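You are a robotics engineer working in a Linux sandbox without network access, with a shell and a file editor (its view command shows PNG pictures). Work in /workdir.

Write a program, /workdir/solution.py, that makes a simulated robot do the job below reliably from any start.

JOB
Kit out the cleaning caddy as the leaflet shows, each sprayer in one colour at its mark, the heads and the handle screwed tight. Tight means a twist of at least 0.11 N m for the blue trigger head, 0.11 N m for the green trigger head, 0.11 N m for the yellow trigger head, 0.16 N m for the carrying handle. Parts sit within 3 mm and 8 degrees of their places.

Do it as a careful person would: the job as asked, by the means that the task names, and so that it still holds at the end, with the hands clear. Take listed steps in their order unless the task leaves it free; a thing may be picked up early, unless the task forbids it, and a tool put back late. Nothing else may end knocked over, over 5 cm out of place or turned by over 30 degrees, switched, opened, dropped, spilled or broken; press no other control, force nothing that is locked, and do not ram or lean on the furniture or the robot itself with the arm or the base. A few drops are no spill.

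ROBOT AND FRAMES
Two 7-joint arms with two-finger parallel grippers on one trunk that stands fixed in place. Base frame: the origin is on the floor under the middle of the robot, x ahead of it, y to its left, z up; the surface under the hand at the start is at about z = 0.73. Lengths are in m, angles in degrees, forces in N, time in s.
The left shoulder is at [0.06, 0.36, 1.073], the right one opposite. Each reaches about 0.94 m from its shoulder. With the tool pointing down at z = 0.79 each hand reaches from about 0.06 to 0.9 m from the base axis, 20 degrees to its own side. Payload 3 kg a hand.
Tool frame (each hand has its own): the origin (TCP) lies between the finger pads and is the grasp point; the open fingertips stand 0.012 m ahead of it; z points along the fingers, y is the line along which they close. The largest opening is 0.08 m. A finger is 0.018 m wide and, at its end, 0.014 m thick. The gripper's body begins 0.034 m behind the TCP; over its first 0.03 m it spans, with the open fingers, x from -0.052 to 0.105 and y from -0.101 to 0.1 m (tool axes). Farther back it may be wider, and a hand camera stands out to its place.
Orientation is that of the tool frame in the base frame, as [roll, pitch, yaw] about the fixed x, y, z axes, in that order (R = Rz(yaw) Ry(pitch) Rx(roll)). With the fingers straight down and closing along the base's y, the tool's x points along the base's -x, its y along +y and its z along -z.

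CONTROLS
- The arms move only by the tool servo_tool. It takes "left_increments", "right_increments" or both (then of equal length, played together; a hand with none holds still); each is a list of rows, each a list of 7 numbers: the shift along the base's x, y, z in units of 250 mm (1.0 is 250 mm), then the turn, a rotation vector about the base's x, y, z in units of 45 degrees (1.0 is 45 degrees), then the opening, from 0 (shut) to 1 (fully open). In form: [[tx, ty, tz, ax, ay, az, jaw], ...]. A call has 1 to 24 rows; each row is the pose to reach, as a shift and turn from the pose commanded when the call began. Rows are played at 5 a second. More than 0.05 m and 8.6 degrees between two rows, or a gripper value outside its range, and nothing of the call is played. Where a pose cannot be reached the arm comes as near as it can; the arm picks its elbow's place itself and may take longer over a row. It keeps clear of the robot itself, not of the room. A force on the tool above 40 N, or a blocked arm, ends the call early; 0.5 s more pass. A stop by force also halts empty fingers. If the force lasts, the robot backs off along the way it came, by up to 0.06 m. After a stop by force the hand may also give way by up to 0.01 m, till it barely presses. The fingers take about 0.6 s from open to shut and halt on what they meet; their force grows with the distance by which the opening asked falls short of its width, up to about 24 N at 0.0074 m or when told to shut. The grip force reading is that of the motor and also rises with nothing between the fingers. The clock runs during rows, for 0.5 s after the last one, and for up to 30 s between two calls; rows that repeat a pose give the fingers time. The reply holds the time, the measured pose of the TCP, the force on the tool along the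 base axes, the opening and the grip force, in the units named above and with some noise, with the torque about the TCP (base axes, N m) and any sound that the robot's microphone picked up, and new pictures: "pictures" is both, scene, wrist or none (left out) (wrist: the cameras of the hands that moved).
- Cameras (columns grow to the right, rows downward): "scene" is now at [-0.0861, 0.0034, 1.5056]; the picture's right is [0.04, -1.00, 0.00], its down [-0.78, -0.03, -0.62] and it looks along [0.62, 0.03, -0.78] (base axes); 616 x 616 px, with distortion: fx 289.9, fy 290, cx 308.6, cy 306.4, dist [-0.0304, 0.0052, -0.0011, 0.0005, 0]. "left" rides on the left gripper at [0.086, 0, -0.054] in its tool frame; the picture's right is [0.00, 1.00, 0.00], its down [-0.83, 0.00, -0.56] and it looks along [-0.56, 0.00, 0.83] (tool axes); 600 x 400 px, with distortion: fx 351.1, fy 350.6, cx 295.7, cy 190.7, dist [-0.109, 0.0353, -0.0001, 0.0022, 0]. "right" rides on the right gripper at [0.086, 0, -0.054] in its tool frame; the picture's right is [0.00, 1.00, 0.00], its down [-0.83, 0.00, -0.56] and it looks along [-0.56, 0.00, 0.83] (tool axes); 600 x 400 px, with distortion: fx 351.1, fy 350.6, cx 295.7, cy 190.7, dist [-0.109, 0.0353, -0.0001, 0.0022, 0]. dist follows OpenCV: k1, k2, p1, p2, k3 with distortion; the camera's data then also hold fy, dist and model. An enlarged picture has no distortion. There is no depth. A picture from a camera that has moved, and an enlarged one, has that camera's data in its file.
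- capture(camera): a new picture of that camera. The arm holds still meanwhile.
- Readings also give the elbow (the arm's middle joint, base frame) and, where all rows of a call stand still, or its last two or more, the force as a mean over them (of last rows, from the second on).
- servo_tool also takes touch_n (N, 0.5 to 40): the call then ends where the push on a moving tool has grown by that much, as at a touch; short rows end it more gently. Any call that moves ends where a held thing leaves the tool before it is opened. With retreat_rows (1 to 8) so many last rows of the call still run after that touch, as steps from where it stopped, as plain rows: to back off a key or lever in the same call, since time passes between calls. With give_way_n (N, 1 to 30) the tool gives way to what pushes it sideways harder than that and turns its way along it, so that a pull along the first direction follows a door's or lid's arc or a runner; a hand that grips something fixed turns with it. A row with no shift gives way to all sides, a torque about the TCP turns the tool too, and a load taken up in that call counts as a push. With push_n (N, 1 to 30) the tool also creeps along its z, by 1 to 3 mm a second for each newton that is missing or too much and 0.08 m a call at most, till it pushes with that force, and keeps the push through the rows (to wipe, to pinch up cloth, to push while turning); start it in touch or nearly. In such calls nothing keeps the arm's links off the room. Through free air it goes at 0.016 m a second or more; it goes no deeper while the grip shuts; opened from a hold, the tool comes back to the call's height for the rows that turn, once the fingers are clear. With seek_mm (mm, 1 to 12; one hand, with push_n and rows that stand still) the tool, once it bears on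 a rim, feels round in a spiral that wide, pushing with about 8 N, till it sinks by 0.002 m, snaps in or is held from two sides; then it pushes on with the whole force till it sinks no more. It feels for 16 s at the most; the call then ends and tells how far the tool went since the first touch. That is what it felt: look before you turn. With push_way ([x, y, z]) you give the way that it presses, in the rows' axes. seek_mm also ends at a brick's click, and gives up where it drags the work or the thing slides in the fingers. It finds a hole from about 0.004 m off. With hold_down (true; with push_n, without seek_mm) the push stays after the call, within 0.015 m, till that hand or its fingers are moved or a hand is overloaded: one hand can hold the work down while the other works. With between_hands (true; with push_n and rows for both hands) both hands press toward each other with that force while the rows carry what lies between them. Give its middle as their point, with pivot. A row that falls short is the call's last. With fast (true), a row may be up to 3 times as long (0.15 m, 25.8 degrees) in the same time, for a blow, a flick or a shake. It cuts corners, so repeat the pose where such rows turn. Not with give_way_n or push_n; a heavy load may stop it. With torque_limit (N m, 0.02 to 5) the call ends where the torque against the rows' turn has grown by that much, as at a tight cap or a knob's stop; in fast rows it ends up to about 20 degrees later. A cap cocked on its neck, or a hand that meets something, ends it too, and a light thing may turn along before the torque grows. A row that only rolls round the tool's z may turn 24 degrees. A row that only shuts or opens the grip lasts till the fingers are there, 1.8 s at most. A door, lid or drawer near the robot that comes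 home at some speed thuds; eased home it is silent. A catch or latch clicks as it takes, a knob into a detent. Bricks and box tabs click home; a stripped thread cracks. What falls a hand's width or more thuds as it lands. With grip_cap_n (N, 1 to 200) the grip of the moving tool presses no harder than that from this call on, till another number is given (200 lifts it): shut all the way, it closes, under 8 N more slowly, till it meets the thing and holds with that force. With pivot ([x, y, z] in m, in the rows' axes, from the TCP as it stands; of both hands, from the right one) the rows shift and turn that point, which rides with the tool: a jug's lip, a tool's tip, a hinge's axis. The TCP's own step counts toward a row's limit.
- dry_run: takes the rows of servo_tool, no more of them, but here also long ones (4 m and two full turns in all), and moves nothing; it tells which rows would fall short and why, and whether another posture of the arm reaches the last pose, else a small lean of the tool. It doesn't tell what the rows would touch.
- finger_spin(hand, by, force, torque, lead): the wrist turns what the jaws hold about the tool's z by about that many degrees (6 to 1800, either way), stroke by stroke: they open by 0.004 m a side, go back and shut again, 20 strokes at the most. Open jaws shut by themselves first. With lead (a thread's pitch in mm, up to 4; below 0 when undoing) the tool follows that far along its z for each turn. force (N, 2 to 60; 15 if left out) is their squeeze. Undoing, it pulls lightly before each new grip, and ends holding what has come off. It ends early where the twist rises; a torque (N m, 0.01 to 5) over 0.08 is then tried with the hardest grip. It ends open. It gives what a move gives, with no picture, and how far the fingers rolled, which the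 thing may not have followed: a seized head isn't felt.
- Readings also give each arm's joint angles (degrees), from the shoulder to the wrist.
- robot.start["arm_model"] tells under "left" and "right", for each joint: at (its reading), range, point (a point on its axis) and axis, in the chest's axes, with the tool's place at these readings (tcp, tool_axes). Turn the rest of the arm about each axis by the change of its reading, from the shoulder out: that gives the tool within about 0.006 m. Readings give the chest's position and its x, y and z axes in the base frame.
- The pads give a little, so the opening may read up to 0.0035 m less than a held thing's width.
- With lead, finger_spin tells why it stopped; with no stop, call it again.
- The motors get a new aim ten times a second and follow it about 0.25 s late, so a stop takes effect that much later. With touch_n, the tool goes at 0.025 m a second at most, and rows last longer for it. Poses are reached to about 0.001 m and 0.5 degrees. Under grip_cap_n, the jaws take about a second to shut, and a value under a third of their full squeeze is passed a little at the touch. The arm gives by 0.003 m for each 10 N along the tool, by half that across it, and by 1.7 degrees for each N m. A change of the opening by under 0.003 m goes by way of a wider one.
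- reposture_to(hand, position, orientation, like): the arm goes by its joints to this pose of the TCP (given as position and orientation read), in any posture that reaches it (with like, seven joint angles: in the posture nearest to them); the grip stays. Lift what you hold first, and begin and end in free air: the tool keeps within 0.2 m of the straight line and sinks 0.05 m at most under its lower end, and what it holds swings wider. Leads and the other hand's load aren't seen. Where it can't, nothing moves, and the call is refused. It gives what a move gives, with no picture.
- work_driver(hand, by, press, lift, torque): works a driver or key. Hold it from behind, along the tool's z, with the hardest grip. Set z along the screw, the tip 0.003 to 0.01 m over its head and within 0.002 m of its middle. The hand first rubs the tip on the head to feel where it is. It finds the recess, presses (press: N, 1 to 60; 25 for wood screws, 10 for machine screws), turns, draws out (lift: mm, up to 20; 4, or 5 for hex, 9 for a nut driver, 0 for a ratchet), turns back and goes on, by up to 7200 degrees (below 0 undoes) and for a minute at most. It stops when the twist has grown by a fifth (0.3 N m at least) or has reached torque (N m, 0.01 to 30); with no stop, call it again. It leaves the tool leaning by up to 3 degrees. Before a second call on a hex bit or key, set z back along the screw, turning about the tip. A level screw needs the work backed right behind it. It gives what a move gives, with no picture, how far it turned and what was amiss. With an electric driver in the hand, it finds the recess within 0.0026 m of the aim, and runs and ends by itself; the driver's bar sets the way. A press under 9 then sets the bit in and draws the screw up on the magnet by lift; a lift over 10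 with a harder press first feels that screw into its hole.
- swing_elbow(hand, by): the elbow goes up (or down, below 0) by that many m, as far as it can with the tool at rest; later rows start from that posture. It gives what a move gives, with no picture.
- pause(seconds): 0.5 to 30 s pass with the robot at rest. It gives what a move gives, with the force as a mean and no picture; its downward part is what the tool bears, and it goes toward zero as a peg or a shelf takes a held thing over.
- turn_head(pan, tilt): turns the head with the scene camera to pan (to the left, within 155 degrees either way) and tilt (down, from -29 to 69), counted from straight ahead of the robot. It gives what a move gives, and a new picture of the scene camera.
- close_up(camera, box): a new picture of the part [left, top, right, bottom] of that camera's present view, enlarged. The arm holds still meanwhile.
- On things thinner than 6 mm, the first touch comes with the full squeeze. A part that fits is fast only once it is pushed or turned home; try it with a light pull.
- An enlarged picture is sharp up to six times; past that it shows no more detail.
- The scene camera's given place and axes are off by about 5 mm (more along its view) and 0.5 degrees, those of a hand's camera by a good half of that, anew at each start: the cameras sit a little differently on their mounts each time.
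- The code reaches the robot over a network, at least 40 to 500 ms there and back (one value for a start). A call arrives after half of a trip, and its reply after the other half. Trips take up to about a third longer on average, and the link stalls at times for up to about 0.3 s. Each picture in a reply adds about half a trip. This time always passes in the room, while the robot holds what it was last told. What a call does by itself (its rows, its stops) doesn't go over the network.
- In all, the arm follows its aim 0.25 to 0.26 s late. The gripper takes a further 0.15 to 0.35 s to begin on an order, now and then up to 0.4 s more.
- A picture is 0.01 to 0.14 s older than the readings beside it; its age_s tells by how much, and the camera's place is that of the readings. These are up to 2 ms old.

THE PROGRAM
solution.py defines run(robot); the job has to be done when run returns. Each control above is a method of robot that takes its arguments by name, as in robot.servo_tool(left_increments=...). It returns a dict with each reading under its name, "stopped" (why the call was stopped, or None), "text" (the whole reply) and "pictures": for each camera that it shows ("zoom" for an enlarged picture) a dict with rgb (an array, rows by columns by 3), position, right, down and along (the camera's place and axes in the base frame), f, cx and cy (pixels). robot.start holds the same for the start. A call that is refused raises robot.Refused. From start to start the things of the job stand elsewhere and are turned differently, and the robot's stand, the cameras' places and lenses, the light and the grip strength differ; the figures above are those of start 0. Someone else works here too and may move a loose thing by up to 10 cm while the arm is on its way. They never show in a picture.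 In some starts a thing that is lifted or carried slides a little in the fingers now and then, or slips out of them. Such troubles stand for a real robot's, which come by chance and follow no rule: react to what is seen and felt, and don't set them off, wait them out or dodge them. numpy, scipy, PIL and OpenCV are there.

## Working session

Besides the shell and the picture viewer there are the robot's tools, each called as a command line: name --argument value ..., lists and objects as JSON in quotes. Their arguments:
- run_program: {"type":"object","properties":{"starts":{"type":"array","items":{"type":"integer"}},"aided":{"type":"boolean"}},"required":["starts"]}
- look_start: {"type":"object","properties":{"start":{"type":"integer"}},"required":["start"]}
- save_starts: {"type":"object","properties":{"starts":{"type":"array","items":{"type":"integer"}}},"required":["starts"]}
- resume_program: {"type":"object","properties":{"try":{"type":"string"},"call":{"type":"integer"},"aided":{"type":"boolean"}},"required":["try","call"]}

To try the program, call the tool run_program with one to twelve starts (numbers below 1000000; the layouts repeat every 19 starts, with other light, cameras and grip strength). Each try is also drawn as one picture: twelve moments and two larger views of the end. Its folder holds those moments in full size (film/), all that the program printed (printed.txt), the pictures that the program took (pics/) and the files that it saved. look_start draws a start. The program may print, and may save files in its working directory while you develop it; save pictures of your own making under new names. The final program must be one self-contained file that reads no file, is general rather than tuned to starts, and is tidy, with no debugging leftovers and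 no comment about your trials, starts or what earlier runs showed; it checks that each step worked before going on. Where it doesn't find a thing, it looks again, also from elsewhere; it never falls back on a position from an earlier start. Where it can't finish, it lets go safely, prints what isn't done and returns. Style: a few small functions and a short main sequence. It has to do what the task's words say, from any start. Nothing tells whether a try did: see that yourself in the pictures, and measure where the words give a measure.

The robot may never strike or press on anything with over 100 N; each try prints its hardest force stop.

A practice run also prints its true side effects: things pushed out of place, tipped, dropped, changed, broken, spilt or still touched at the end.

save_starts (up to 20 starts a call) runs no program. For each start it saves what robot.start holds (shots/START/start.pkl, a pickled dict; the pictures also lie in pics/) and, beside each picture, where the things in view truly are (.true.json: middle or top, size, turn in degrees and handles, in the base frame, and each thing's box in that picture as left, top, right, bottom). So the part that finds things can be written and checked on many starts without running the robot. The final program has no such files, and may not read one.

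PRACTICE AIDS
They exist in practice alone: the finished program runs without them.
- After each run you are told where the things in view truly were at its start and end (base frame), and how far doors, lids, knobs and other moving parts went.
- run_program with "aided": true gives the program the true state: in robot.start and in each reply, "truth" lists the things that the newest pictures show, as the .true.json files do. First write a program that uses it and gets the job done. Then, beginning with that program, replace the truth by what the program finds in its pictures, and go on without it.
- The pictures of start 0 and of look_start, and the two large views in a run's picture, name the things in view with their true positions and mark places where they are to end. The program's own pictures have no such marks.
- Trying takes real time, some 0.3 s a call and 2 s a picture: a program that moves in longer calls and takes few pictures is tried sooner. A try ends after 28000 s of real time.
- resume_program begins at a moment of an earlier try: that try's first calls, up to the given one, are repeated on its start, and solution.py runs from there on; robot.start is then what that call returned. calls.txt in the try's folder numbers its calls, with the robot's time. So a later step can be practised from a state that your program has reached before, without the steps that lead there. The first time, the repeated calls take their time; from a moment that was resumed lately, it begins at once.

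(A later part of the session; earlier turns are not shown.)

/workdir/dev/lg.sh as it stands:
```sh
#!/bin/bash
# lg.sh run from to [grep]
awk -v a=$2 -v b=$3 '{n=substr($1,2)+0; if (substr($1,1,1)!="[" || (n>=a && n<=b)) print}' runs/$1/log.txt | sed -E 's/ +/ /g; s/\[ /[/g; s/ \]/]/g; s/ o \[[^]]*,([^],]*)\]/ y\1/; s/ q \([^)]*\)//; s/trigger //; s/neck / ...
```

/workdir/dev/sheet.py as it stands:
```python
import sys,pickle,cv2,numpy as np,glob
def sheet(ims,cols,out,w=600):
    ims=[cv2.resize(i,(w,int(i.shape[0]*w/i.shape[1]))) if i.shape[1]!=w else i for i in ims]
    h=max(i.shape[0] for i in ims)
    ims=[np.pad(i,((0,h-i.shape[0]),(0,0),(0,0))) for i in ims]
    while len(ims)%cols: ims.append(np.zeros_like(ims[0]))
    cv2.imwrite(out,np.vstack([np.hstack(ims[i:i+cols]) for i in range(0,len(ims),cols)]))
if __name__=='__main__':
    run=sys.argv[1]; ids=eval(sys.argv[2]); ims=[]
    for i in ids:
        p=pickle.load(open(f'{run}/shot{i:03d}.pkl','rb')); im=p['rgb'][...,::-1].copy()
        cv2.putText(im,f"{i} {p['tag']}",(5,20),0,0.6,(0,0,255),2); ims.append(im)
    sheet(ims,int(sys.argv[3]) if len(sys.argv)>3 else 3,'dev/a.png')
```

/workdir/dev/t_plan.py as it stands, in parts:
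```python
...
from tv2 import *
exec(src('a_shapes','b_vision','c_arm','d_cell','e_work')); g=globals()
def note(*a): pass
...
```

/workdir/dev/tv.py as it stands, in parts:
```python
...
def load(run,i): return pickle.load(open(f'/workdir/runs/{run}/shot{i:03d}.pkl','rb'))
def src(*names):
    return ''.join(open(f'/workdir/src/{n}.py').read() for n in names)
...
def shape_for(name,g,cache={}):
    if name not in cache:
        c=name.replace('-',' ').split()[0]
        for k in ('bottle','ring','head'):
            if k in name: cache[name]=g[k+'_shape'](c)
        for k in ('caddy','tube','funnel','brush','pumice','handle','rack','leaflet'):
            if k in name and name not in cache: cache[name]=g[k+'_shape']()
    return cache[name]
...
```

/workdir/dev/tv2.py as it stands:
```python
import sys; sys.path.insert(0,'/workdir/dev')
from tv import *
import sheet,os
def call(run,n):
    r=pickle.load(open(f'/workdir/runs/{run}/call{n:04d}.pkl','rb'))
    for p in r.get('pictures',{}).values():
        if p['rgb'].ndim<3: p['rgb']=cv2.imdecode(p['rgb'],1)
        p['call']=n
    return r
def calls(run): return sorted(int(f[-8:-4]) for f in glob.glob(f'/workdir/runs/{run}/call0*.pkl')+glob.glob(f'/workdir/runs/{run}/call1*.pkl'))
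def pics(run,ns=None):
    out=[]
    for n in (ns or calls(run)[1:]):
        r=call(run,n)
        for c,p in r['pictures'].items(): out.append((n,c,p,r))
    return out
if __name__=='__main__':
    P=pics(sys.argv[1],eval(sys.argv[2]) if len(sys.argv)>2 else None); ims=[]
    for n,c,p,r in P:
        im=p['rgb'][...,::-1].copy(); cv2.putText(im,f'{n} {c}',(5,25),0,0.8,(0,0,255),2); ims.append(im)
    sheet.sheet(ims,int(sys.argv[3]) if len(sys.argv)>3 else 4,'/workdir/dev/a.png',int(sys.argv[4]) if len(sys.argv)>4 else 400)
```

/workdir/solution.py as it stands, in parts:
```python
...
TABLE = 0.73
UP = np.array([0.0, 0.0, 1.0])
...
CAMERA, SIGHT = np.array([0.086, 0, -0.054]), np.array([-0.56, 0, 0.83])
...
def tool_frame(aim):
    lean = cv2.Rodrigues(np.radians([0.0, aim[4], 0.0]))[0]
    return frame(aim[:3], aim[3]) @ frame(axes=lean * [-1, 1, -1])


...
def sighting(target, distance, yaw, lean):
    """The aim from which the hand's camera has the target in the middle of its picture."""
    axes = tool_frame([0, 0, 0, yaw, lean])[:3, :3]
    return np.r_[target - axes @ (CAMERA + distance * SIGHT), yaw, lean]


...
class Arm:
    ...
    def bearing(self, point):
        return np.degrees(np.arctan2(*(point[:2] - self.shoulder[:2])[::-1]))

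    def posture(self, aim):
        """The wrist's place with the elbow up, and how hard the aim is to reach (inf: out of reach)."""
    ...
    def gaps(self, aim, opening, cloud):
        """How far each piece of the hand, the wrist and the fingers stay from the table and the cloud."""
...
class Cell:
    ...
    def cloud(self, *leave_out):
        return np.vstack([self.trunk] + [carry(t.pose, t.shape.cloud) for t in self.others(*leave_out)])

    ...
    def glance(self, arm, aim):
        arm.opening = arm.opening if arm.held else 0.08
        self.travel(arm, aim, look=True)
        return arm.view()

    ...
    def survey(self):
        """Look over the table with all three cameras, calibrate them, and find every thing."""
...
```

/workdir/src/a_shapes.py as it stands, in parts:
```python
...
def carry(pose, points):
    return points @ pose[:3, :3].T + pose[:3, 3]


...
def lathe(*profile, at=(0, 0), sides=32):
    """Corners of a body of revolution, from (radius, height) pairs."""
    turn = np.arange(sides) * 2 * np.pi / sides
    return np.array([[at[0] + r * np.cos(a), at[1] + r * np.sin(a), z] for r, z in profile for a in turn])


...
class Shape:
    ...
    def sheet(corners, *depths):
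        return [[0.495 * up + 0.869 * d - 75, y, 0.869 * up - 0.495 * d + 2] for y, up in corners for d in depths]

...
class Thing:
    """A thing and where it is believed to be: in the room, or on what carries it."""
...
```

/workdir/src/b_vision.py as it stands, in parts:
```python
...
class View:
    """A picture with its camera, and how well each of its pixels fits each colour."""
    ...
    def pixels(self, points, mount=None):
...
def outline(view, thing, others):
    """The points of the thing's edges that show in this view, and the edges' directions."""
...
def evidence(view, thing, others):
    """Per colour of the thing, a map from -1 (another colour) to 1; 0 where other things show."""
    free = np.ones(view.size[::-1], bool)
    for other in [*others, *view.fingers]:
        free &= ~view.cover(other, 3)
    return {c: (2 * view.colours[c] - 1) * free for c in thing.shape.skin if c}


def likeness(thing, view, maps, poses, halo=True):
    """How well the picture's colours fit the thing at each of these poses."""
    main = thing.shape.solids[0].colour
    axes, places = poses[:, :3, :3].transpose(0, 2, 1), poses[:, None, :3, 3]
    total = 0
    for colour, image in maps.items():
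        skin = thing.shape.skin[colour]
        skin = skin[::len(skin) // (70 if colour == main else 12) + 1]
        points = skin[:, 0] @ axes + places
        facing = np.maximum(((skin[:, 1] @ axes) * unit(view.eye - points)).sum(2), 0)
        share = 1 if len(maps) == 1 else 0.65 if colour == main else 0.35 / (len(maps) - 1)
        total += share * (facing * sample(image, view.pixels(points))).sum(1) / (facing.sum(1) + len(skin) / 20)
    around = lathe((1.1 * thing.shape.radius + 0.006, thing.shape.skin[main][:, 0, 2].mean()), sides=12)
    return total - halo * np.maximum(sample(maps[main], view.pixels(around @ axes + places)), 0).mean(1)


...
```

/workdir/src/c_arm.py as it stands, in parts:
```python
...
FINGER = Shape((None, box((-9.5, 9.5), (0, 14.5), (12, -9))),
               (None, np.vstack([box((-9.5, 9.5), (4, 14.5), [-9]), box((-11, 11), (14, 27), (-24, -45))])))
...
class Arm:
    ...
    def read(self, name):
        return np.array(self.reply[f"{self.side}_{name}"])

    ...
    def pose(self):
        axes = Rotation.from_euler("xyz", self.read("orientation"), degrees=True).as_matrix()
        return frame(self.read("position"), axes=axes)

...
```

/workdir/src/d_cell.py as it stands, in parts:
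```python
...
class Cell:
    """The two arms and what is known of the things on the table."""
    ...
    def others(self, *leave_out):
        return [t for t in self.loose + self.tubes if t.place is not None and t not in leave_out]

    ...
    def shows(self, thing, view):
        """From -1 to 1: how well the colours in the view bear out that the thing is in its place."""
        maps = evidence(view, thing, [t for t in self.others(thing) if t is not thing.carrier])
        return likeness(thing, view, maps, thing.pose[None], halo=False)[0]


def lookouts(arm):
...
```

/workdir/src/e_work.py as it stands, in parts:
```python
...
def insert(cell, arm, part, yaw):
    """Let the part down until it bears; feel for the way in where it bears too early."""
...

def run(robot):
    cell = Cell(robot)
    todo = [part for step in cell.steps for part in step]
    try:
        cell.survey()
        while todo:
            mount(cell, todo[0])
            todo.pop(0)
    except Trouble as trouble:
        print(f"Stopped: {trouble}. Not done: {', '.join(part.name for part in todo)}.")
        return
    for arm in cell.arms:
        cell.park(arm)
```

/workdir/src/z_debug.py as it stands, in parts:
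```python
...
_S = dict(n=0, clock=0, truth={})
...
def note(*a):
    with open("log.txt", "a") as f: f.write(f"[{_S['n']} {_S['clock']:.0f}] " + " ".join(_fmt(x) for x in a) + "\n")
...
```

```bash
cd /workdir && cat > dev/sf.py <<'E'
# show fits: sf.py run "[(n,name),...]" cols width  [refit]
import sys; sys.path.insert(0,'/workdir/dev')
from tv2 import *
exec(src('a_shapes','b_vision','c_arm')); g=globals()
def fits(run):
    out=[]
    with open(f'/workdir/runs/{run}/fits.pkl','rb') as f:
        while True:
            try: out.append(pickle.load(f))
            except EOFError: return out
def thing(name,pose):
    t=Thing(name,FINGER if name=='finger' else shape_for('tube' if 'tube' in name else name,g)); t.pose=pose; return t
def rebuild(run,F):
    V=[];P=[]
    for n,m,fg in F['views']:
        p=list(call(run,n)['pictures'].values())[0]; P.append(p); V.append(View(p,m,[thing('finger',x) for x in fg]))
    return thing(F['name'],F['end']),V,[thing(*o) for o in F['others']],P
def crop(p,v,ts,others,w,pad=12):
    px=v.pixels(carry(ts[0].pose,ts[0].shape.corners)); lo=np.clip(px.min(0)-pad,0,v.size); hi=np.clip(px.max(0)+pad,0,v.size); c=(lo+hi)/2; h=max((hi-lo).max(),20); s=w/h; o=c-h/2
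    im=cv2.warpAffine(p['rgb'][...,::-1],np.array([[s,0,-o[0]*s],[0,s,-o[1]*s]]),(w,w),flags=cv2.INTER_CUBIC)
    for t in ts:
        pts,_=outline(v,t,[x for x in others+ts if x is not t])
        for u in v.pixels(pts): cv2.circle(im,tuple(((u-o)*s).round().astype(int)),1,(255,0,255),-1)
    return im
if __name__=='__main__':
    run=sys.argv[1]; FF=fits(run); ims=[]; w=int(sys.argv[4]) if len(sys.argv)>4 else 400
    for n,name in eval(sys.argv[2]):
        F=[f for f in FF if f['n']==n and name in f['name']][-1]
        t,V,O,P=rebuild(run,F); im=crop(P[-1],V[-1],[t],O,w); cv2.putText(im,f"{n} {F['name'][:14]} {F['q']:.2f}",(3,16),0,0.5,(0,0,255),1); ims.append(im)
    sheet.sheet(ims,int(sys.argv[3]),'/workdir/dev/a.png',w)
E
dev/lg.sh 015_start12 79 82; python dev/sf.py 015_start12 "[(19,'bottle'),(20,'bottle'),(22,'bottle'),(26,'bottle'),(47,'bottle'),(47,'ring'),(79,'rack'),(80,'tube')]" 4 400
```

```text
[79 264] L 5 p [0.6636,0.1934,0.8921] y-143.2 F [-0.3,0.6,0.3] w 26.7 
[79 264] fit rack q0.80 d [-0.9 -0.4 0.] 
[79 264] shows rack 0.42
[79 264] fit blue tube q0.88 d [-0.4 0.2 1.2] ERR [0.1 0.5 1.2] yaw 0.0 tilt 0.5/0 
[79 264] shows blue tube -0.13
[80 267] L 7 p [0.5929,0.2593,1.0917] y-179.9 F [0.0,1.0,0.6] w 80.0 
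[80 267] search rack 1 (0.66 0.66 0.56 0.51 0.46)
[80 267] fit rack q0.41 d [0.6 -0.6 0.] 
[80 267] fit rack q0.29 d [-0.9 1.2 0.] 
[80 267] fit rack q0.90 d [1.4 1.7 0.] 
[80 267] plan blue tube (left 0.25 (36.76 40.19 0))
[81 270] L 7 p [0.6628,0.1956,0.8907] y-143.2 F [0.2,0.0,0.0] w 27.1 
[81 270] fit rack q0.77 d [-1. -0.1 0.] 
[81 270] shows rack 0.44
[81 270] fit blue tube q0.87 d [-0.3 0.2 1.1] ERR [-0. 0.4 1.1] yaw 0.0 tilt 0.4/0 
[81 270] shows blue tube -0.11
[82 272] L 7 p [0.5945,0.2591,1.0906] y179.8 F [-0.1,0.9,0.1] Tz -0.06 w 79.9 
[82 272] search rack 1 (0.66 0.64 0.54 0.53 0.47)
[82 272] fit rack q0.44 d [-0.6 -0.4 0.] 
[82 272] fit rack q0.27 d [-2. 1.8 0.] 
[82 272] fit rack q0.90 d [3.2 0.1 0.] 
[82 272] plan blue tube (left 0.25 (36.71 40.19 0))Traceback (most recent call last):
  File "/workdir/dev/sf.py", line 28, in <module>
    F=[f for f in FF if f['n']==n and name in f['name']][-1]
      ~~~~~~~~~~~~~~~~~~~~~~~~~~~~~~~~~~~~~~~~~~~~~~~~~~^^^^
IndexError: list index out of range
```

View /workdir/dev/a.png

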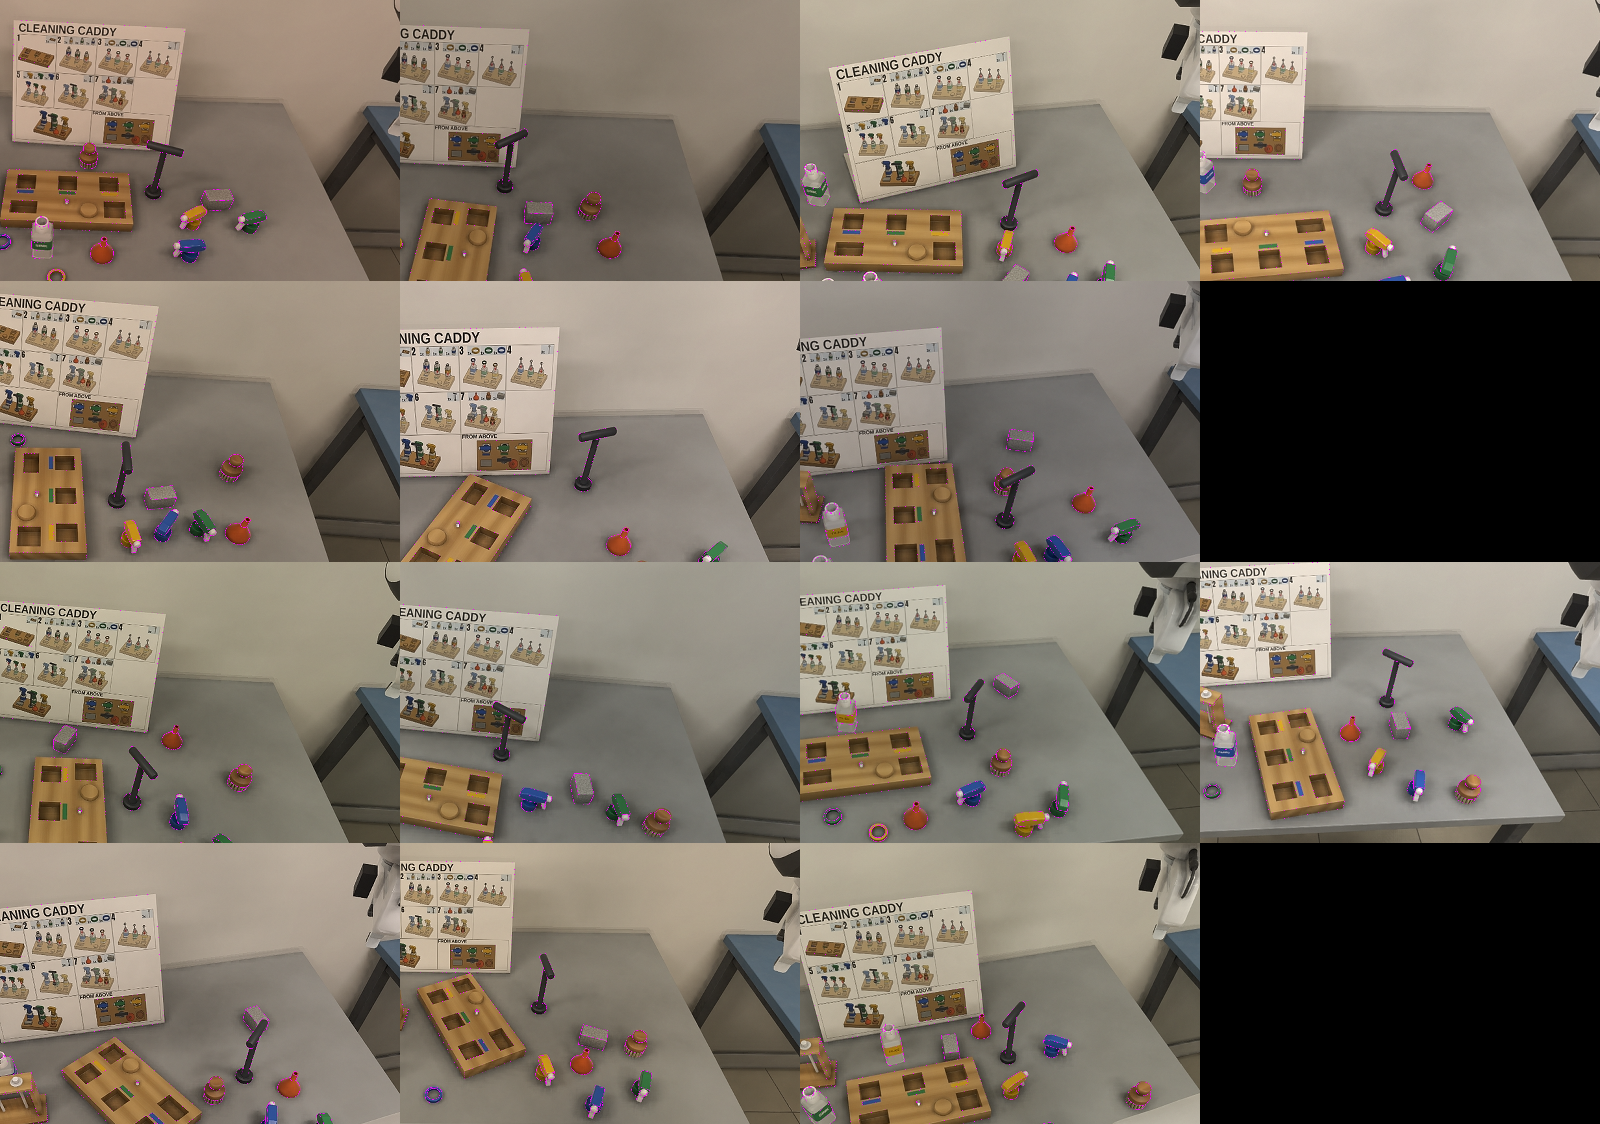

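```bash
cd /workdir && rm dev/a.png; python dev/sf.py 015_start12 "[(19,'bottle'),(20,'bottle'),(22,'bottle'),(26,'bottle'),(47,'bottle'),(47,'ring'),(79,'rack'),(79,'tube')]" 4 380
```

```text
(no output)
```

View /workdir/dev/a.png

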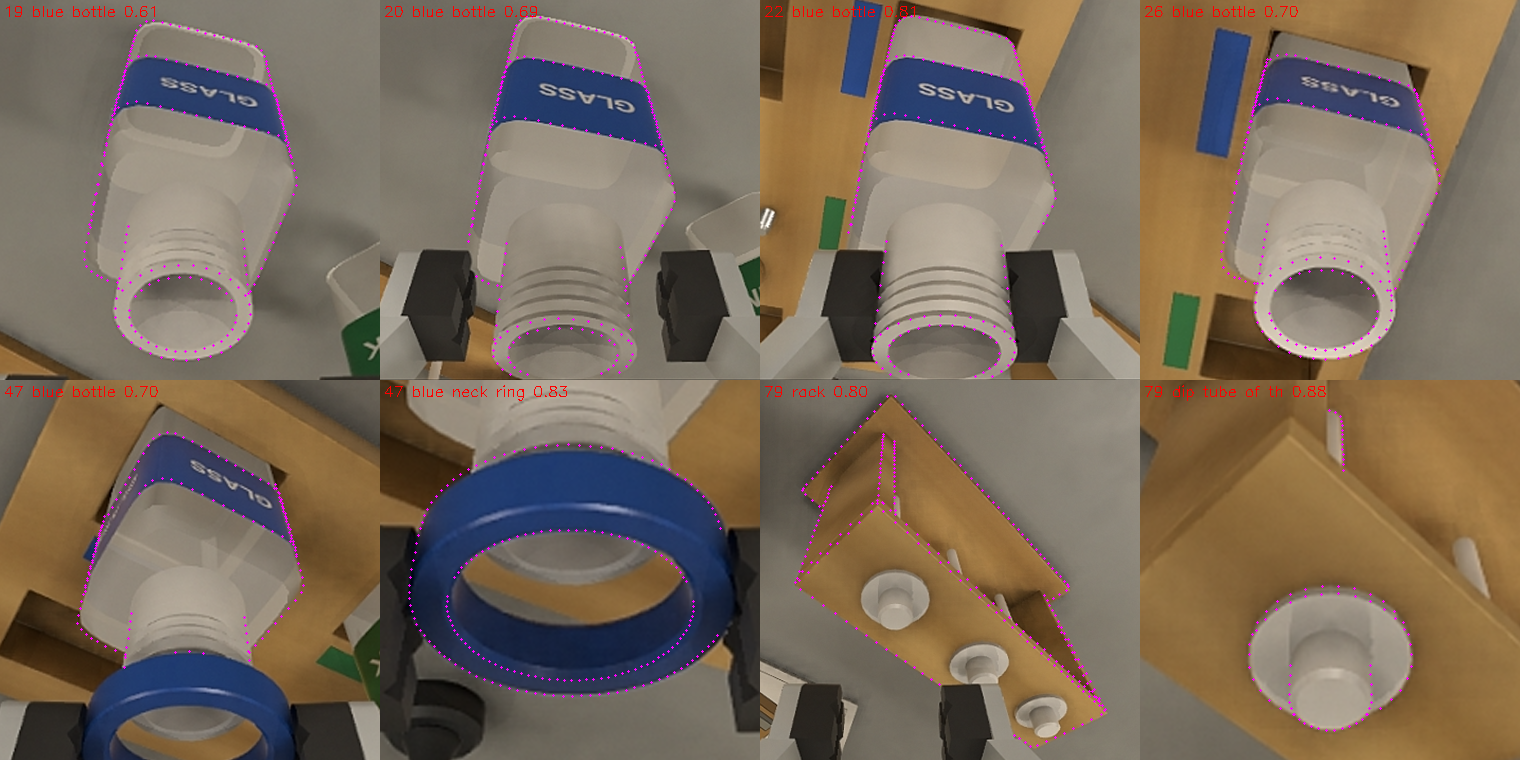

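```bash
cd /workdir && python - <<'E'
s=open('src/d_cell.py').read()
s=s.replace('''        maps = evidence(view, thing, [t for t in self.others(thing) if t is not thing.carrier])
        return likeness(thing, view, maps, thing.pose[None], halo=False)[0]
''','''        maps = evidence(view, thing, [t for t in self.others(thing) if t is not thing.carrier])
        maps.pop("white", None)
        return likeness(thing, view, maps, thing.pose[None], halo=False)[0] if maps else 1
''')
open('src/d_cell.py','w').write(s)
s=open('src/b_vision.py').read()
s=s.replace('''    around = lathe((1.1 * thing.shape.radius''','''    if not halo:
        return total
    around = lathe((1.1 * thing.shape.radius''').replace("return total - halo * np.maximum","return total - np.maximum")
open('src/b_vision.py','w').write(s)
s=open('src/z_debug.py').read()
s=s.replace('''def run(robot):
    t = time''','''RESUME = None
_mount, _survey = mount, Cell.survey
def _save(cell):
    nm = lambda c: None if c is None else c.side if isinstance(c, Arm) else c.name
    pickle.dump(dict(things={t.name: {**{k: v for k, v in vars(t).items() if k in ("place", "done")}, "carrier": nm(t.carrier)} for t in cell.loose + cell.tubes},
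                     arms={a.side: {k: getattr(a, k) for k in ("sent", "aim", "opening", "mount")} for a in cell.arms}), open(f"state{_S['n']:04d}.pkl", "wb"))
def mount(cell, part, *a, **k):
    if RESUME and getattr(part, "skip", False): return True
    _save(cell); note("MOUNT", part.name); r = _mount(cell, part, *a, **k); part.done = True; return r
def _survey2(cell):
    if not RESUME: return _survey(cell)
    st = pickle.load(open(f"/workdir/runs/{RESUME[0]}/state{RESUME[1]:04d}.pkl", "rb")); _S["n"] = RESUME[1]
    by = {t.name: t for t in cell.loose + cell.tubes}; by[None] = None
    for name, d in st["things"].items():
        by[name].place, by[name].carrier, by[name].done = d["place"], by[d["carrier"]], d.get("done", False); by[name].skip = by[name].done
    for a in cell.arms: vars(a).update(st["arms"][a.side])
Cell.survey = _survey2
def run(robot):
    if RESUME:
        robot.start.update({k: v for k, v in pickle.load(open(f"/workdir/runs/{RESUME[0]}/call0000.pkl", "rb")).items() if k not in robot.start})
    t = time''')
open('src/z_debug.py','w').write(s)
E
cat > build.sh <<'E'
#!/bin/bash
cd /workdir
cat src/a_shapes.py src/b_vision.py src/c_arm.py src/d_cell.py src/e_work.py src/z_debug.py > solution.py
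if [ -n "$1" ]; then echo "RESUME = ('$1', $2)" >> solution.py; fi
python -m pyflakes solution.py 2>/dev/null | grep -v "redefinition\|multiple imports"; python -c "import solution"
E
./build.sh
```

```text
(no output)
```

run_program --starts '[10,12,0]' --aided true

```text
start 10: the program ran to its end; ended at 558 s after 171 calls; force stops 0; side effects: none; picture: runs/016_start10/film.png
truly, at the start (base frame, m): cleaning caddy middle [0.589, -0.071, 0.751], turned 8.0 degrees; blue-banded bottle middle [0.608, 0.083, 0.782], turned 82.0 degrees; blue neck ring middle [0.597, 0.451, 0.734], turned -128.0 degrees; dip tube middle [0.767, 0.215, 0.797], turned -118.0 degrees; green-banded bottle middle [0.89, 0.275, 0.782], turned -110.0 degrees; green neck ring middle [0.512, 0.115, 0.734], turned 146.0 degrees; dip tube middle [0.744, 0.171, 0.797], turned -118.0 degrees; yellow-banded bottle middle [0.708, 0.311, 0.782], turned 95.0 degrees; yellow neck ring middle [0.485, 0.198, 0.734], turned 54.0 degrees; dip tube middle [0.721, 0.126, 0.797], turned -118.0 degrees; pumice block middle [0.685, -0.348, 0.748], turned 1.0 degrees; round scrubbing brush middle [0.472, -0.448, 0.76], turned 170.0 degrees; small orange funnel middle [0.677, -0.223, 0.759], turned -113.0 degrees; blue trigger head middle [0.484, -0.338, 0.756], turned -17.0 degrees; green trigger head middle [0.685, -0.5, 0.756], turned 24.0 degrees; yellow trigger head middle [0.555, -0.26, 0.756], turned -34.0 degrees
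truly, at the end (base frame, m): cleaning caddy middle [0.59, -0.071, 0.751], turned 8.0 degrees; blue-banded bottle middle [0.485, -0.046, 0.79], turned 95.0 degrees; blue neck ring middle [0.486, -0.046, 0.82], turned -139.0 degrees; dip tube middle [0.684, -0.017, 0.803], turned -112.0 degrees; green-banded bottle middle [0.584, -0.031, 0.79], turned -174.0 degrees; green neck ring middle [0.584, -0.032, 0.82], turned 138.0 degrees; dip tube middle [0.585, -0.031, 0.803], turned -125.0 degrees; yellow-banded bottle middle [0.684, -0.017, 0.79], turned 98.0 degrees; yellow neck ring middle [0.684, -0.017, 0.82], turned 78.0 degrees; dip tube middle [0.486, -0.045, 0.803], turned -114.0 degrees; pumice block middle [0.685, -0.348, 0.748], turned 1.0 degrees; round scrubbing brush middle [0.472, -0.448, 0.76], turned 170.0 degrees; small orange funnel middle [0.677, -0.223, 0.759], turned -113.0 degrees; blue trigger head middle [0.476, -0.047, 0.854], turned 7.0 degrees; green trigger head middle [0.575, -0.032, 0.854], turned 7.0 degrees; yellow trigger head middle [0.555, -0.26, 0.756], turned -34.0 degrees
Stopped: the green trigger head is not seated. Not done: green trigger head, yellow trigger head, handle, brush, pumice, funnel.

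start 12: the program ran to its end; ended at 212 s after 62 calls; force stops 0; side effects: none; picture: runs/016_start12/film.png
truly, at the start (base frame, m): cleaning caddy middle [0.645, -0.006, 0.751], turned 25.0 degrees; blue-banded bottle middle [0.478, 0.211, 0.782], turned 18.0 degrees; blue neck ring middle [0.43, 0.069, 0.734], turned 108.0 degrees; dip tube middle [0.676, 0.293, 0.797], turned -98.0 degrees; green-banded bottle middle [0.505, 0.328, 0.782], turned 160.0 degrees; green neck ring middle [0.514, 0.471, 0.734], turned 39.0 degrees; dip tube middle [0.669, 0.244, 0.797], turned -98.0 degrees; yellow-banded bottle middle [0.767, 0.304, 0.782], turned 131.0 degrees; yellow neck ring middle [0.418, 0.325, 0.734], turned -178.0 degrees; dip tube middle [0.662, 0.194, 0.797], turned -98.0 degrees; pumice block middle [0.589, -0.312, 0.748], turned -109.0 degrees; round scrubbing brush middle [0.564, -0.408, 0.76], turned 82.0 degrees; small orange funnel middle [0.515, -0.272, 0.759], turned 19.0 degrees; blue trigger head middle [0.398, -0.273, 0.756], turned -24.0 degrees; green trigger head middle [0.439, -0.386, 0.756], turned -23.0 degrees; yellow trigger head middle [0.48, -0.18, 0.756], turned 10.0 degrees
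truly, at the end (base frame, m): cleaning caddy middle [0.645, -0.006, 0.751], turned 25.0 degrees; blue-banded bottle middle [0.537, -0.013, 0.79], turned 25.0 degrees; blue neck ring middle [0.43, 0.069, 0.734], turned 108.0 degrees; dip tube middle [0.676, 0.293, 0.797], turned -98.0 degrees; green-banded bottle middle [0.627, 0.032, 0.79], turned -155.0 degrees; green neck ring middle [0.514, 0.471, 0.734], turned 39.0 degrees; dip tube middle [0.669, 0.244, 0.797], turned -98.0 degrees; yellow-banded bottle middle [0.717, 0.073, 0.79], turned 115.0 degrees; yellow neck ring middle [0.418, 0.325, 0.734], turned -178.0 degrees; dip tube middle [0.662, 0.194, 0.797], turned -98.0 degrees; pumice block middle [0.589, -0.312, 0.748], turned -109.0 degrees; round scrubbing brush middle [0.564, -0.408, 0.76], turned 82.0 degrees; small orange funnel middle [0.515, -0.272, 0.759], turned 19.0 degrees; blue trigger head middle [0.398, -0.273, 0.756], turned -24.0 degrees; green trigger head middle [0.439, -0.386, 0.756], turned -23.0 degrees; yellow trigger head middle [0.48, -0.18, 0.756], turned 10.0 degrees
Stopped: the blue neck ring could not be fitted. Not done: blue neck ring, green neck ring, yellow neck ring, dip tube of the blue bottle, dip tube of the green bottle, dip tube of the yellow bottle, blue trigger head, green trigger head, yellow trigger head, handle, brush, pumice, funnel.

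start 0: the program ran to its end; ended at 428 s after 144 calls; force stops 0; side effects: caddy head green is still touched; picture: runs/016_start0/film.png
truly, at the start (base frame, m): cleaning caddy middle [0.585, -0.007, 0.751], turned -90.0 degrees; blue-banded bottle middle [0.698, 0.273, 0.782], turned -62.0 degrees; blue neck ring middle [0.463, 0.136, 0.734], turned 170.0 degrees; dip tube middle [0.558, 0.411, 0.797], turned -87.0 degrees; green-banded bottle middle [0.445, 0.044, 0.782], turned -3.0 degrees; green neck ring middle [0.433, 0.343, 0.734], turned 123.0 degrees; dip tube middle [0.561, 0.361, 0.797], turned -87.0 degrees; yellow-banded bottle middle [0.534, 0.205, 0.782], turned -99.0 degrees; yellow neck ring middle [0.375, 0.011, 0.734], turned 55.0 degrees; dip tube middle [0.563, 0.311, 0.797], turned -87.0 degrees; pumice block middle [0.596, -0.364, 0.748], turned 96.0 degrees; round scrubbing brush middle [0.727, -0.06, 0.76], turned 53.0 degrees; small orange funnel middle [0.44, -0.086, 0.759], turned -18.0 degrees; blue trigger head middle [0.441, -0.269, 0.756], turned -82.0 degrees; green trigger head middle [0.524, -0.42, 0.756], turned -71.0 degrees; yellow trigger head middle [0.527, -0.291, 0.756], turned -58.0 degrees
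truly, at the end (base frame, m): cleaning caddy middle [0.585, -0.007, 0.751], turned -90.0 degrees; blue-banded bottle middle [0.626, 0.093, 0.79], turned -93.0 degrees; blue neck ring middle [0.627, 0.093, 0.82], turned 175.0 degrees; dip tube middle [0.625, -0.108, 0.803], turned -75.0 degrees; green-banded bottle middle [0.625, -0.007, 0.79], turned -3.0 degrees; green neck ring middle [0.626, -0.007, 0.82], turned 121.0 degrees; dip tube middle [0.625, -0.007, 0.803], turned -94.0 degrees; yellow-banded bottle middle [0.624, -0.107, 0.79], turned -180.0 degrees; yellow neck ring middle [0.624, -0.107, 0.82], turned 60.0 degrees; dip tube middle [0.626, 0.093, 0.803], turned -65.0 degrees; pumice block middle [0.596, -0.364, 0.748], turned 96.0 degrees; round scrubbing brush middle [0.727, -0.06, 0.76], turned 53.0 degrees; small orange funnel middle [0.44, -0.086, 0.759], turned -18.0 degrees; blue trigger head middle [0.626, 0.102, 0.854], turned -93.0 degrees; green trigger head middle [0.634, -0.004, 0.86], turned -163.0 degrees; yellow trigger head middle [0.527, -0.291, 0.756], turned -58.0 degrees
^^^^^^^^^^^
                                       pictures="wrist" if look and not rows else "none", **options)
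                                       ^^^^^^^^^^^^^^^^^^^^^^^^^^^^^^^^^^^^^^^^^^^^^^^^^^^^^^^^^^^^^
  File "solution.py", line 1242, in call
    r = getattr(s.robot, name)(**k); _S["n"] += 1; _S["clock"] = r.get("clock", _S["clock"])
           ~~~~~~~~~~~~^^
Refused: row 1 steps farther than a row can; nothing moved
```

```bash
cd /workdir; dev/lg.sh 016_start10 0 999 "settled|screwed|seek" | cut -c1-150; echo; dev/lg.sh 016_start10 150 171 " [LR] " ; echo; dev/lg.sh 016_start12 44 50; echo;  dev/lg.sh 016_start0 138 145 " [LR] |screw"
```

```text
[25 108] L 2 {'push_n': 6, 'seek_mm': 3} p [0.4876,-0.0457,0.834] y-141.0 F [0.3,0.0,0.1] w 25.6 2 (left hand): it sank and bears again, or is held fr
[26 110] settled blue bottle 0.70 [1.57 -0.08 -0.89] 0.36 90.57
[33 135] L 2 {'push_n': 6, 'seek_mm': 3} p [0.583,-0.0306,0.8362] y98.2 F [0.0,0.2,0.2] w 25.8 2 (left hand): it sank and bears again, or is held from
[34 138] settled green bottle 0.63 [-0.54 -3.1 -0.86] 0.96 -89.80
[41 164] L 2 {'push_n': 6, 'seek_mm': 3} p [0.6851,-0.0205,0.834] y98.6 F [-0.5,0.3,0.8] w 25.8 2 (left hand): it sank and bears again, or is held fro
[42 167] settled yellow bottle 0.73 [0.88 -2.36 0.14] 0.94 -0.00
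[55 210] settled blue ring 0.96 [-0.86 -0.4 0.85] 3.11 -12.68
[71 263] L 2 {'push_n': 6, 'seek_mm': 3} p [0.5837,-0.0337,0.8306] y128.4 F [0.1,0.6,1.1] w 36.9 2 (left hand): it sank and bears again, or is held fr
[72 266] settled green ring 0.95 [-0.52 0.63 0.91] 2.93 -0.85
[80 289] settled yellow ring 0.92 [-0.38 0.9 0.33] 2.72 -3.80
[90 313] settled blue tube 0.58 [-0.39 0.01 1.64] 0.67 60.47
[99 336] settled green tube 0.51 [0.07 0.04 1.44] 0.36 59.79
[108 359] settled yellow tube 0.63 [-0.23 0.25 1.81] 0.76 60.44
[135 434] screwed blue head 727.72 (0 0.06 0.14 0.27 0.35)
[136 437] settled blue head 0.77 [-3.82 0.31 1.52] 0.70 -2.23
[143 474] R 2 {'push_n': 6, 'seek_mm': 3} p [0.5853,-0.0301,0.8859] y-157.3 F [-2.2,-1.4,7.9] w 19.3 (the right tool went since the first touch: [-0.0
[147 496] R 2 {'push_n': 6, 'seek_mm': 3} p [0.5871,-0.0325,0.8857] y-158.1 F [0.3,1.5,5.6] w 19.3 (the right tool went since the first touch: [0.0009
[170 554] screwed green head 727.05 (0 0.08 0.14 0.21 0.33)
[171 557] settled green head 0.72 [-4.72 -0.25 1.68] 0.61 -1.36

[150 501] R 6 t4 p [0.5863,-0.0308,0.8785] y-156.6 F [-1.0,0.0,0.6] w 19.3 6 (right hand): the force on the tool changed by as much as was a 
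[151 502] R 1 {'push_n': 4} p [0.5863,-0.0308,0.8784] y-156.6 F [-1.1,-1.0,2.1] w 19.3 
[152 504] R 1 {'push_n': 4} p [0.5862,-0.0311,0.8782] y-169.7 F [-1.9,-0.5,3.9] w 19.3 
[153 505] R 1 {'push_n': 4} p [0.5866,-0.0313,0.8781] y176.9 F [-0.7,-0.5,-0.1] w 19.3 
[154 506] R 1 {'push_n': 4} p [0.586,-0.0316,0.8778] y163.8 F [-1.9,-0.7,2.7] w 19.3 
[155 507] R 1 {'push_n': 4} p [0.5861,-0.0313,0.8777] y150.3 F [-2.6,-1.3,0.4] w 19.3 
[156 508] R 1 {'push_n': 4} p [0.586,-0.0316,0.8776] y136.7 F [-2.8,-0.6,0.5] w 19.3 
[157 510] R 1 {'push_n': 4} p [0.5864,-0.0318,0.8776] y123.5 F [-1.4,0.4,-0.1] w 19.3 
[158 515] R 17 p [0.5861,-0.0324,0.8759] y-56.4 F [0.0,0.4,0.9] w 19.3 
[159 519] R 13 {'push_n': 4} p [0.585,-0.0319,0.8744] y123.4 F [-3.5,0.2,3.5] w 19.3 
[160 525] R 17 p [0.5861,-0.0325,0.8745] y-56.4 F [0.5,0.5,-0.2] w 19.3 
[161 528] R 13 {'push_n': 4} p [0.5855,-0.0316,0.8731] y123.6 F [-0.9,-0.3,2.5] w 19.3 
[162 534] R 17 p [0.5864,-0.0319,0.8736] y-56.5 F [-0.2,-0.4,0.6] w 19.3 
[163 538] R 13 {'push_n': 4} p [0.585,-0.0317,0.872] y123.4 F [-2.0,0.8,2.8] w 19.3 
[164 544] R 17 p [0.5863,-0.032,0.8716] y-56.3 F [0.6,0.0,-0.3] w 19.3 
[165 546] R 6 {'push_n': 4} p [0.586,-0.0326,0.871] y-131.2 F [-2.1,-1.7,4.2] w 19.3 
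[166 549] R 24 {'push_n': 4} p [0.5849,-0.0315,0.8707] y-164.1 F [-0.5,-0.2,0.7] w 19.3 11 (right hand): the torque grew by the amount asked; the command 
[167 550] R 2 p [0.5844,-0.0319,0.8708] y-166.7 F [-1.6,-0.3,0.4] Tz 0.08 w 19.3 
[168 552] R 2 p [0.5847,-0.0321,0.8707] y-168.9 F [-2.9,-1.3,0.5] Tz 0.14 w 19.3 
[169 553] R 2 p [0.5846,-0.0317,0.8707] y-171.1 F [-2.8,-0.2,0.6] Tz 0.21 w 19.3 
[170 554] R 2 p [0.585,-0.0316,0.8707] y-173.4 F [-1.8,0.8,-0.2] Tz 0.33 w 19.3 
[171 557] R 6 p [0.5847,-0.0316,0.9159] y-174.0 F [-0.2,-0.4,-0.9] w 33.6 

[44 161] L 11 t6 p [0.4299,0.0703,0.743] y179.4 F [-0.3,-0.6,0.9] w 51.6 
[44 161] fit blue ring q0.43 d [-0. 0.3 0.] ERR [0.3 1. 0.1] yaw 0.0
[44 161] search blue ring 1 (0.71 0.68 0.54 0.32 0.30)
[44 161] fit blue ring q1.00 d [-0.3 -0.6 0.] ERR [0.6 1. 0.1] yaw 0.0
[44 161] fit blue ring q0.42 d [-0.3 -0.1 0.] ERR [0.3 1. 0.1] yaw 0.0
[45 162] L 1 p [0.43,0.0685,0.7825] y179.4 F [0.6,-0.6,0.3] w 51.6 
[46 165] L 12 p [0.3213,0.1418,1.1021] y130.0 F [-0.5,0.4,-0.4] w 79.6 
[46 165] search blue ring 1 (0.81 0.00 0.00 0.00 0.00)
[46 165] fit blue ring q0.84 d [-0.1 0.3 0.] ERR [-1.3 2.5 0.1] yaw 0.0
[46 165] plan blue ring (left 0.90 (-53.69 -49.72 0))
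[47 169] L 12 p [0.4283,0.0725,0.7829] y126.2 F [0.0,0.2,0.3] w 51.7 
[47 169] fit blue ring q0.54 d [2. -1.4 0.] ERR [0.7 1. 0.1] yaw 0.0
[47 169] shows blue ring 0.81
[48 172] L 11 t6 p [0.4301,0.0703,0.7427] y126.2 F [-0.8,-1.4,-0.1] w 51.7 
[48 172] fit blue ring q0.42 d [-0. -0.3 0.] ERR [0.7 0.7 0.1] yaw 0.0
[48 172] search blue ring 1 (0.65 0.54 0.20 0.18 0.04)
[48 172] fit blue ring q1.00 d [-0.4 0.4 0.] ERR [0.8 0.7 0.1] yaw 0.0
[48 172] fit blue ring q0.42 d [-0. -0.1 0.] ERR [0.7 0.7 0.1] yaw 0.0
[49 174] L 1 p [0.4309,0.0697,0.7842] y126.1 F [0.5,1.3,-0.6] w 51.7 
[50 177] L 12 p [0.3232,0.143,1.0991] y129.9 F [0.0,0.0,-0.6] w 79.6 
[50 177] search blue ring 1 (0.81 0.81 0.00 0.00 0.00)
[50 177] fit blue ring q0.88 d [-0.2 0.2 0.] ERR [0.2 0.8 0.1] yaw 0.0
[50 177] plan blue ring (left 0.91 (-45.05 -49.72 0))

[138 423] R 1 {'push_n': 4} p [0.6254,-0.0068,0.8781] y-89.6 F [-0.4,-0.7,2.2] w 19.7 
[139 424] R 1 {'push_n': 4} p [0.6254,-0.0069,0.878] y-104.4 F [0.0,0.3,1.3] w 19.7 
[140 425] R 1 {'push_n': 4} p [0.6256,-0.0069,0.8779] y-119.1 F [0.3,-0.1,0.9] w 19.7 
[141 426] R 1 {'push_n': 4} p [0.6255,-0.0068,0.8777] y-133.8 F [0.4,-0.4,1.4] w 19.7 
[142 427] R 1 {'push_n': 4} p [0.6254,-0.007,0.8776] y-148.6 F [-0.4,-1.1,0.4] w 19.7 
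[143 428] R 1 {'push_n': 4} p [0.6257,-0.0068,0.8774] y-163.4 F [-0.8,-2.0,2.9] w 19.7 
 tight = screw(cell, arm, part) if part.thread else True
 File "solution.py", line 1122, in screw
```

```bash
cd /workdir && dev/lg.sh 016_start10 109 113 "fit.*head"; dev/lg.sh 016_start10 137 149 "fit.*(head|bottle)"; rm dev/a.png; python dev/sf.py 016_start10 "[(110,'head'),(111,'head'),(136,'head'),(141,'head'),(171,'head'),(85,'tube'),(90,'tube'),(74,'ring')]" 4 380
```

```text
[110 368] fit blue head q0.72 d [-1.1 0.5 0.] ERR [-1.1 0.2 0.2] yaw -1.0
[111 371] fit blue head q0.68 d [-0.2 0.1 0.] ERR [-1.2 0.3 0.2] yaw -0.8
[113 378] fit blue head q0.63 d [0.5 -0.2 0.3] ERR [0.1 -0.3 0.] yaw -0.0 tilt 0.7/0 
[137 442] fit green head q0.64 d [-1.5 -0.1 0.] ERR [-0.6 -1.3 0.2] yaw -0.7
[138 445] fit green head q0.63 d [0.3 0.1 0.] ERR [-0.3 -1.2 0.2] yaw -0.4
[140 453] fit green bottle q0.80 d [1.1 0.9 0.] ERR [2. -0.9 0.1] yaw 0.1
[140 453] fit green head q0.77 d [0.5 -0.3 1.2] ERR [-0.8 -1.1 1.] yaw 0.3 tilt 1.6/1 
[144 475] fit green bottle q0.82 d [0.3 0.2 0.] ERR [1.6 -0.1 0.1] yaw 0.1
[144 475] fit green head q0.74 d [-0.4 -0.5 -0.] ERR [-1.6 -0.9 1.1] yaw -0.0 tilt 0.5/2 
[148 498] fit green bottle q0.78 d [0.7 0.3 0.] ERR [1.5 0.3 0.1] yaw 0.1
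[148 498] fit green head q0.74 d [-0.1 -0.1 0.2] ERR [-1.5 -0.6 0.7] yaw 0.7 tilt 0.5/1 Traceback (most recent call last):
  File "/workdir/dev/sf.py", line 28, in <module>
    F=[f for f in FF if f['n']==n and name in f['name']][-1]
      ~~~~~~~~~~~~~~~~~~~~~~~~~~~~~~~~~~~~~~~~~~~~~~~~~~^^^^
IndexError: list index out of range
```

```bash
cd /workdir && sed -i "s/F=\[f for f in FF if f\['n'\]==n and name in f\['name'\]\]\[-1\]/F=min([f for f in FF[::-1] if name in f['name']],key=lambda f:abs(f['n']-n)); n=F['n']/" dev/sf.py; python dev/sf.py 016_start10 "[(110,'head'),(111,'head'),(136,'head'),(140,'head'),(171,'head'),(85,'tube'),(90,'tube'),(74,'ring')]" 4 380
```

```text
(no output)
```

View /workdir/dev/a.png

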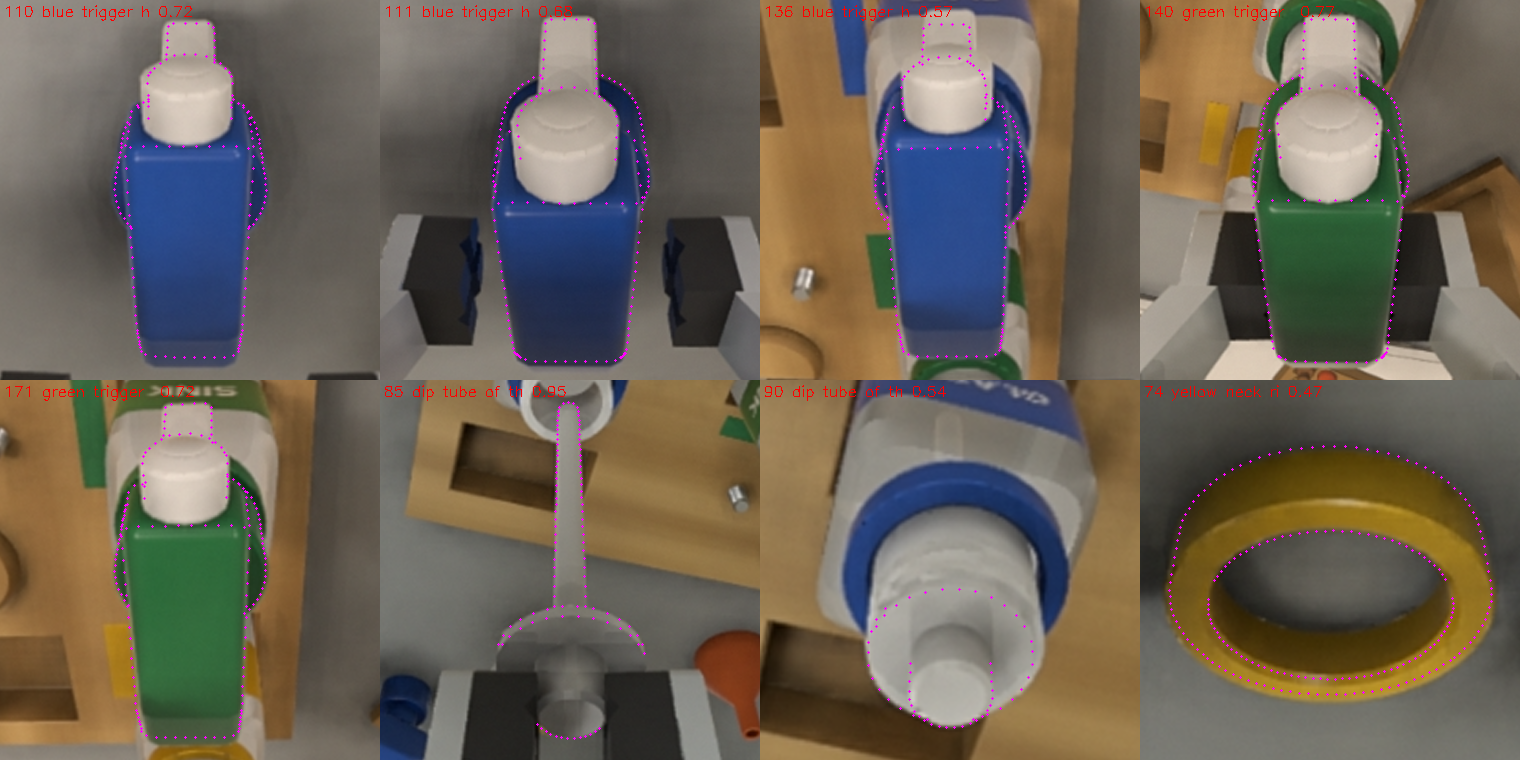

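```bash
cd /workdir && cat > dev/mode_orbit.py <<'E'
def _run(robot):
    cell = Cell(robot); cell.survey(); _save(cell)
    by = {t.name: t for t in cell.loose + cell.tubes}
    L, R = cell.arms
    jobs = [(L, n) for n in ("blue bottle", "yellow bottle", "green neck ring", "dip tube of the green bottle")] + [(R, n) for n in ("yellow trigger head", "green trigger head", "funnel", "pumice", "brush", "handle", "caddy")]
    for arm, n in jobs:
        t = by[n]; mid = carry(t.pose, t.shape.top * (0.8 if "tube" in n else 0.55) * UP)
        if n == "caddy": mid = carry(t.pose, np.array([0.04, -0.035, 0.03]))
        for roll, lean in ((95, 0), (45, -15), (0, 15), (-50, -15), (-105, 0), (-170, -8)):
            aim = sighting(mid, 0.125 if n != "handle" else 0.19, arm.bearing(mid) + roll * arm.outwards, lean)
            while arm.gaps(aim, 0.08, cell.cloud()).min() < 0.012 or aim[2] < TABLE + 0.03:
                aim = sighting(mid, np.linalg.norm(carry(tool_frame(aim), CAMERA) - mid) + 0.01, aim[3], lean)
            if arm.posture(aim)[1] > 3: continue
            cell.glance(arm, aim); note("ORBIT", n)
E
./build.sh; cat dev/mode_orbit.py >> solution.py
```

```text
(no output)
```

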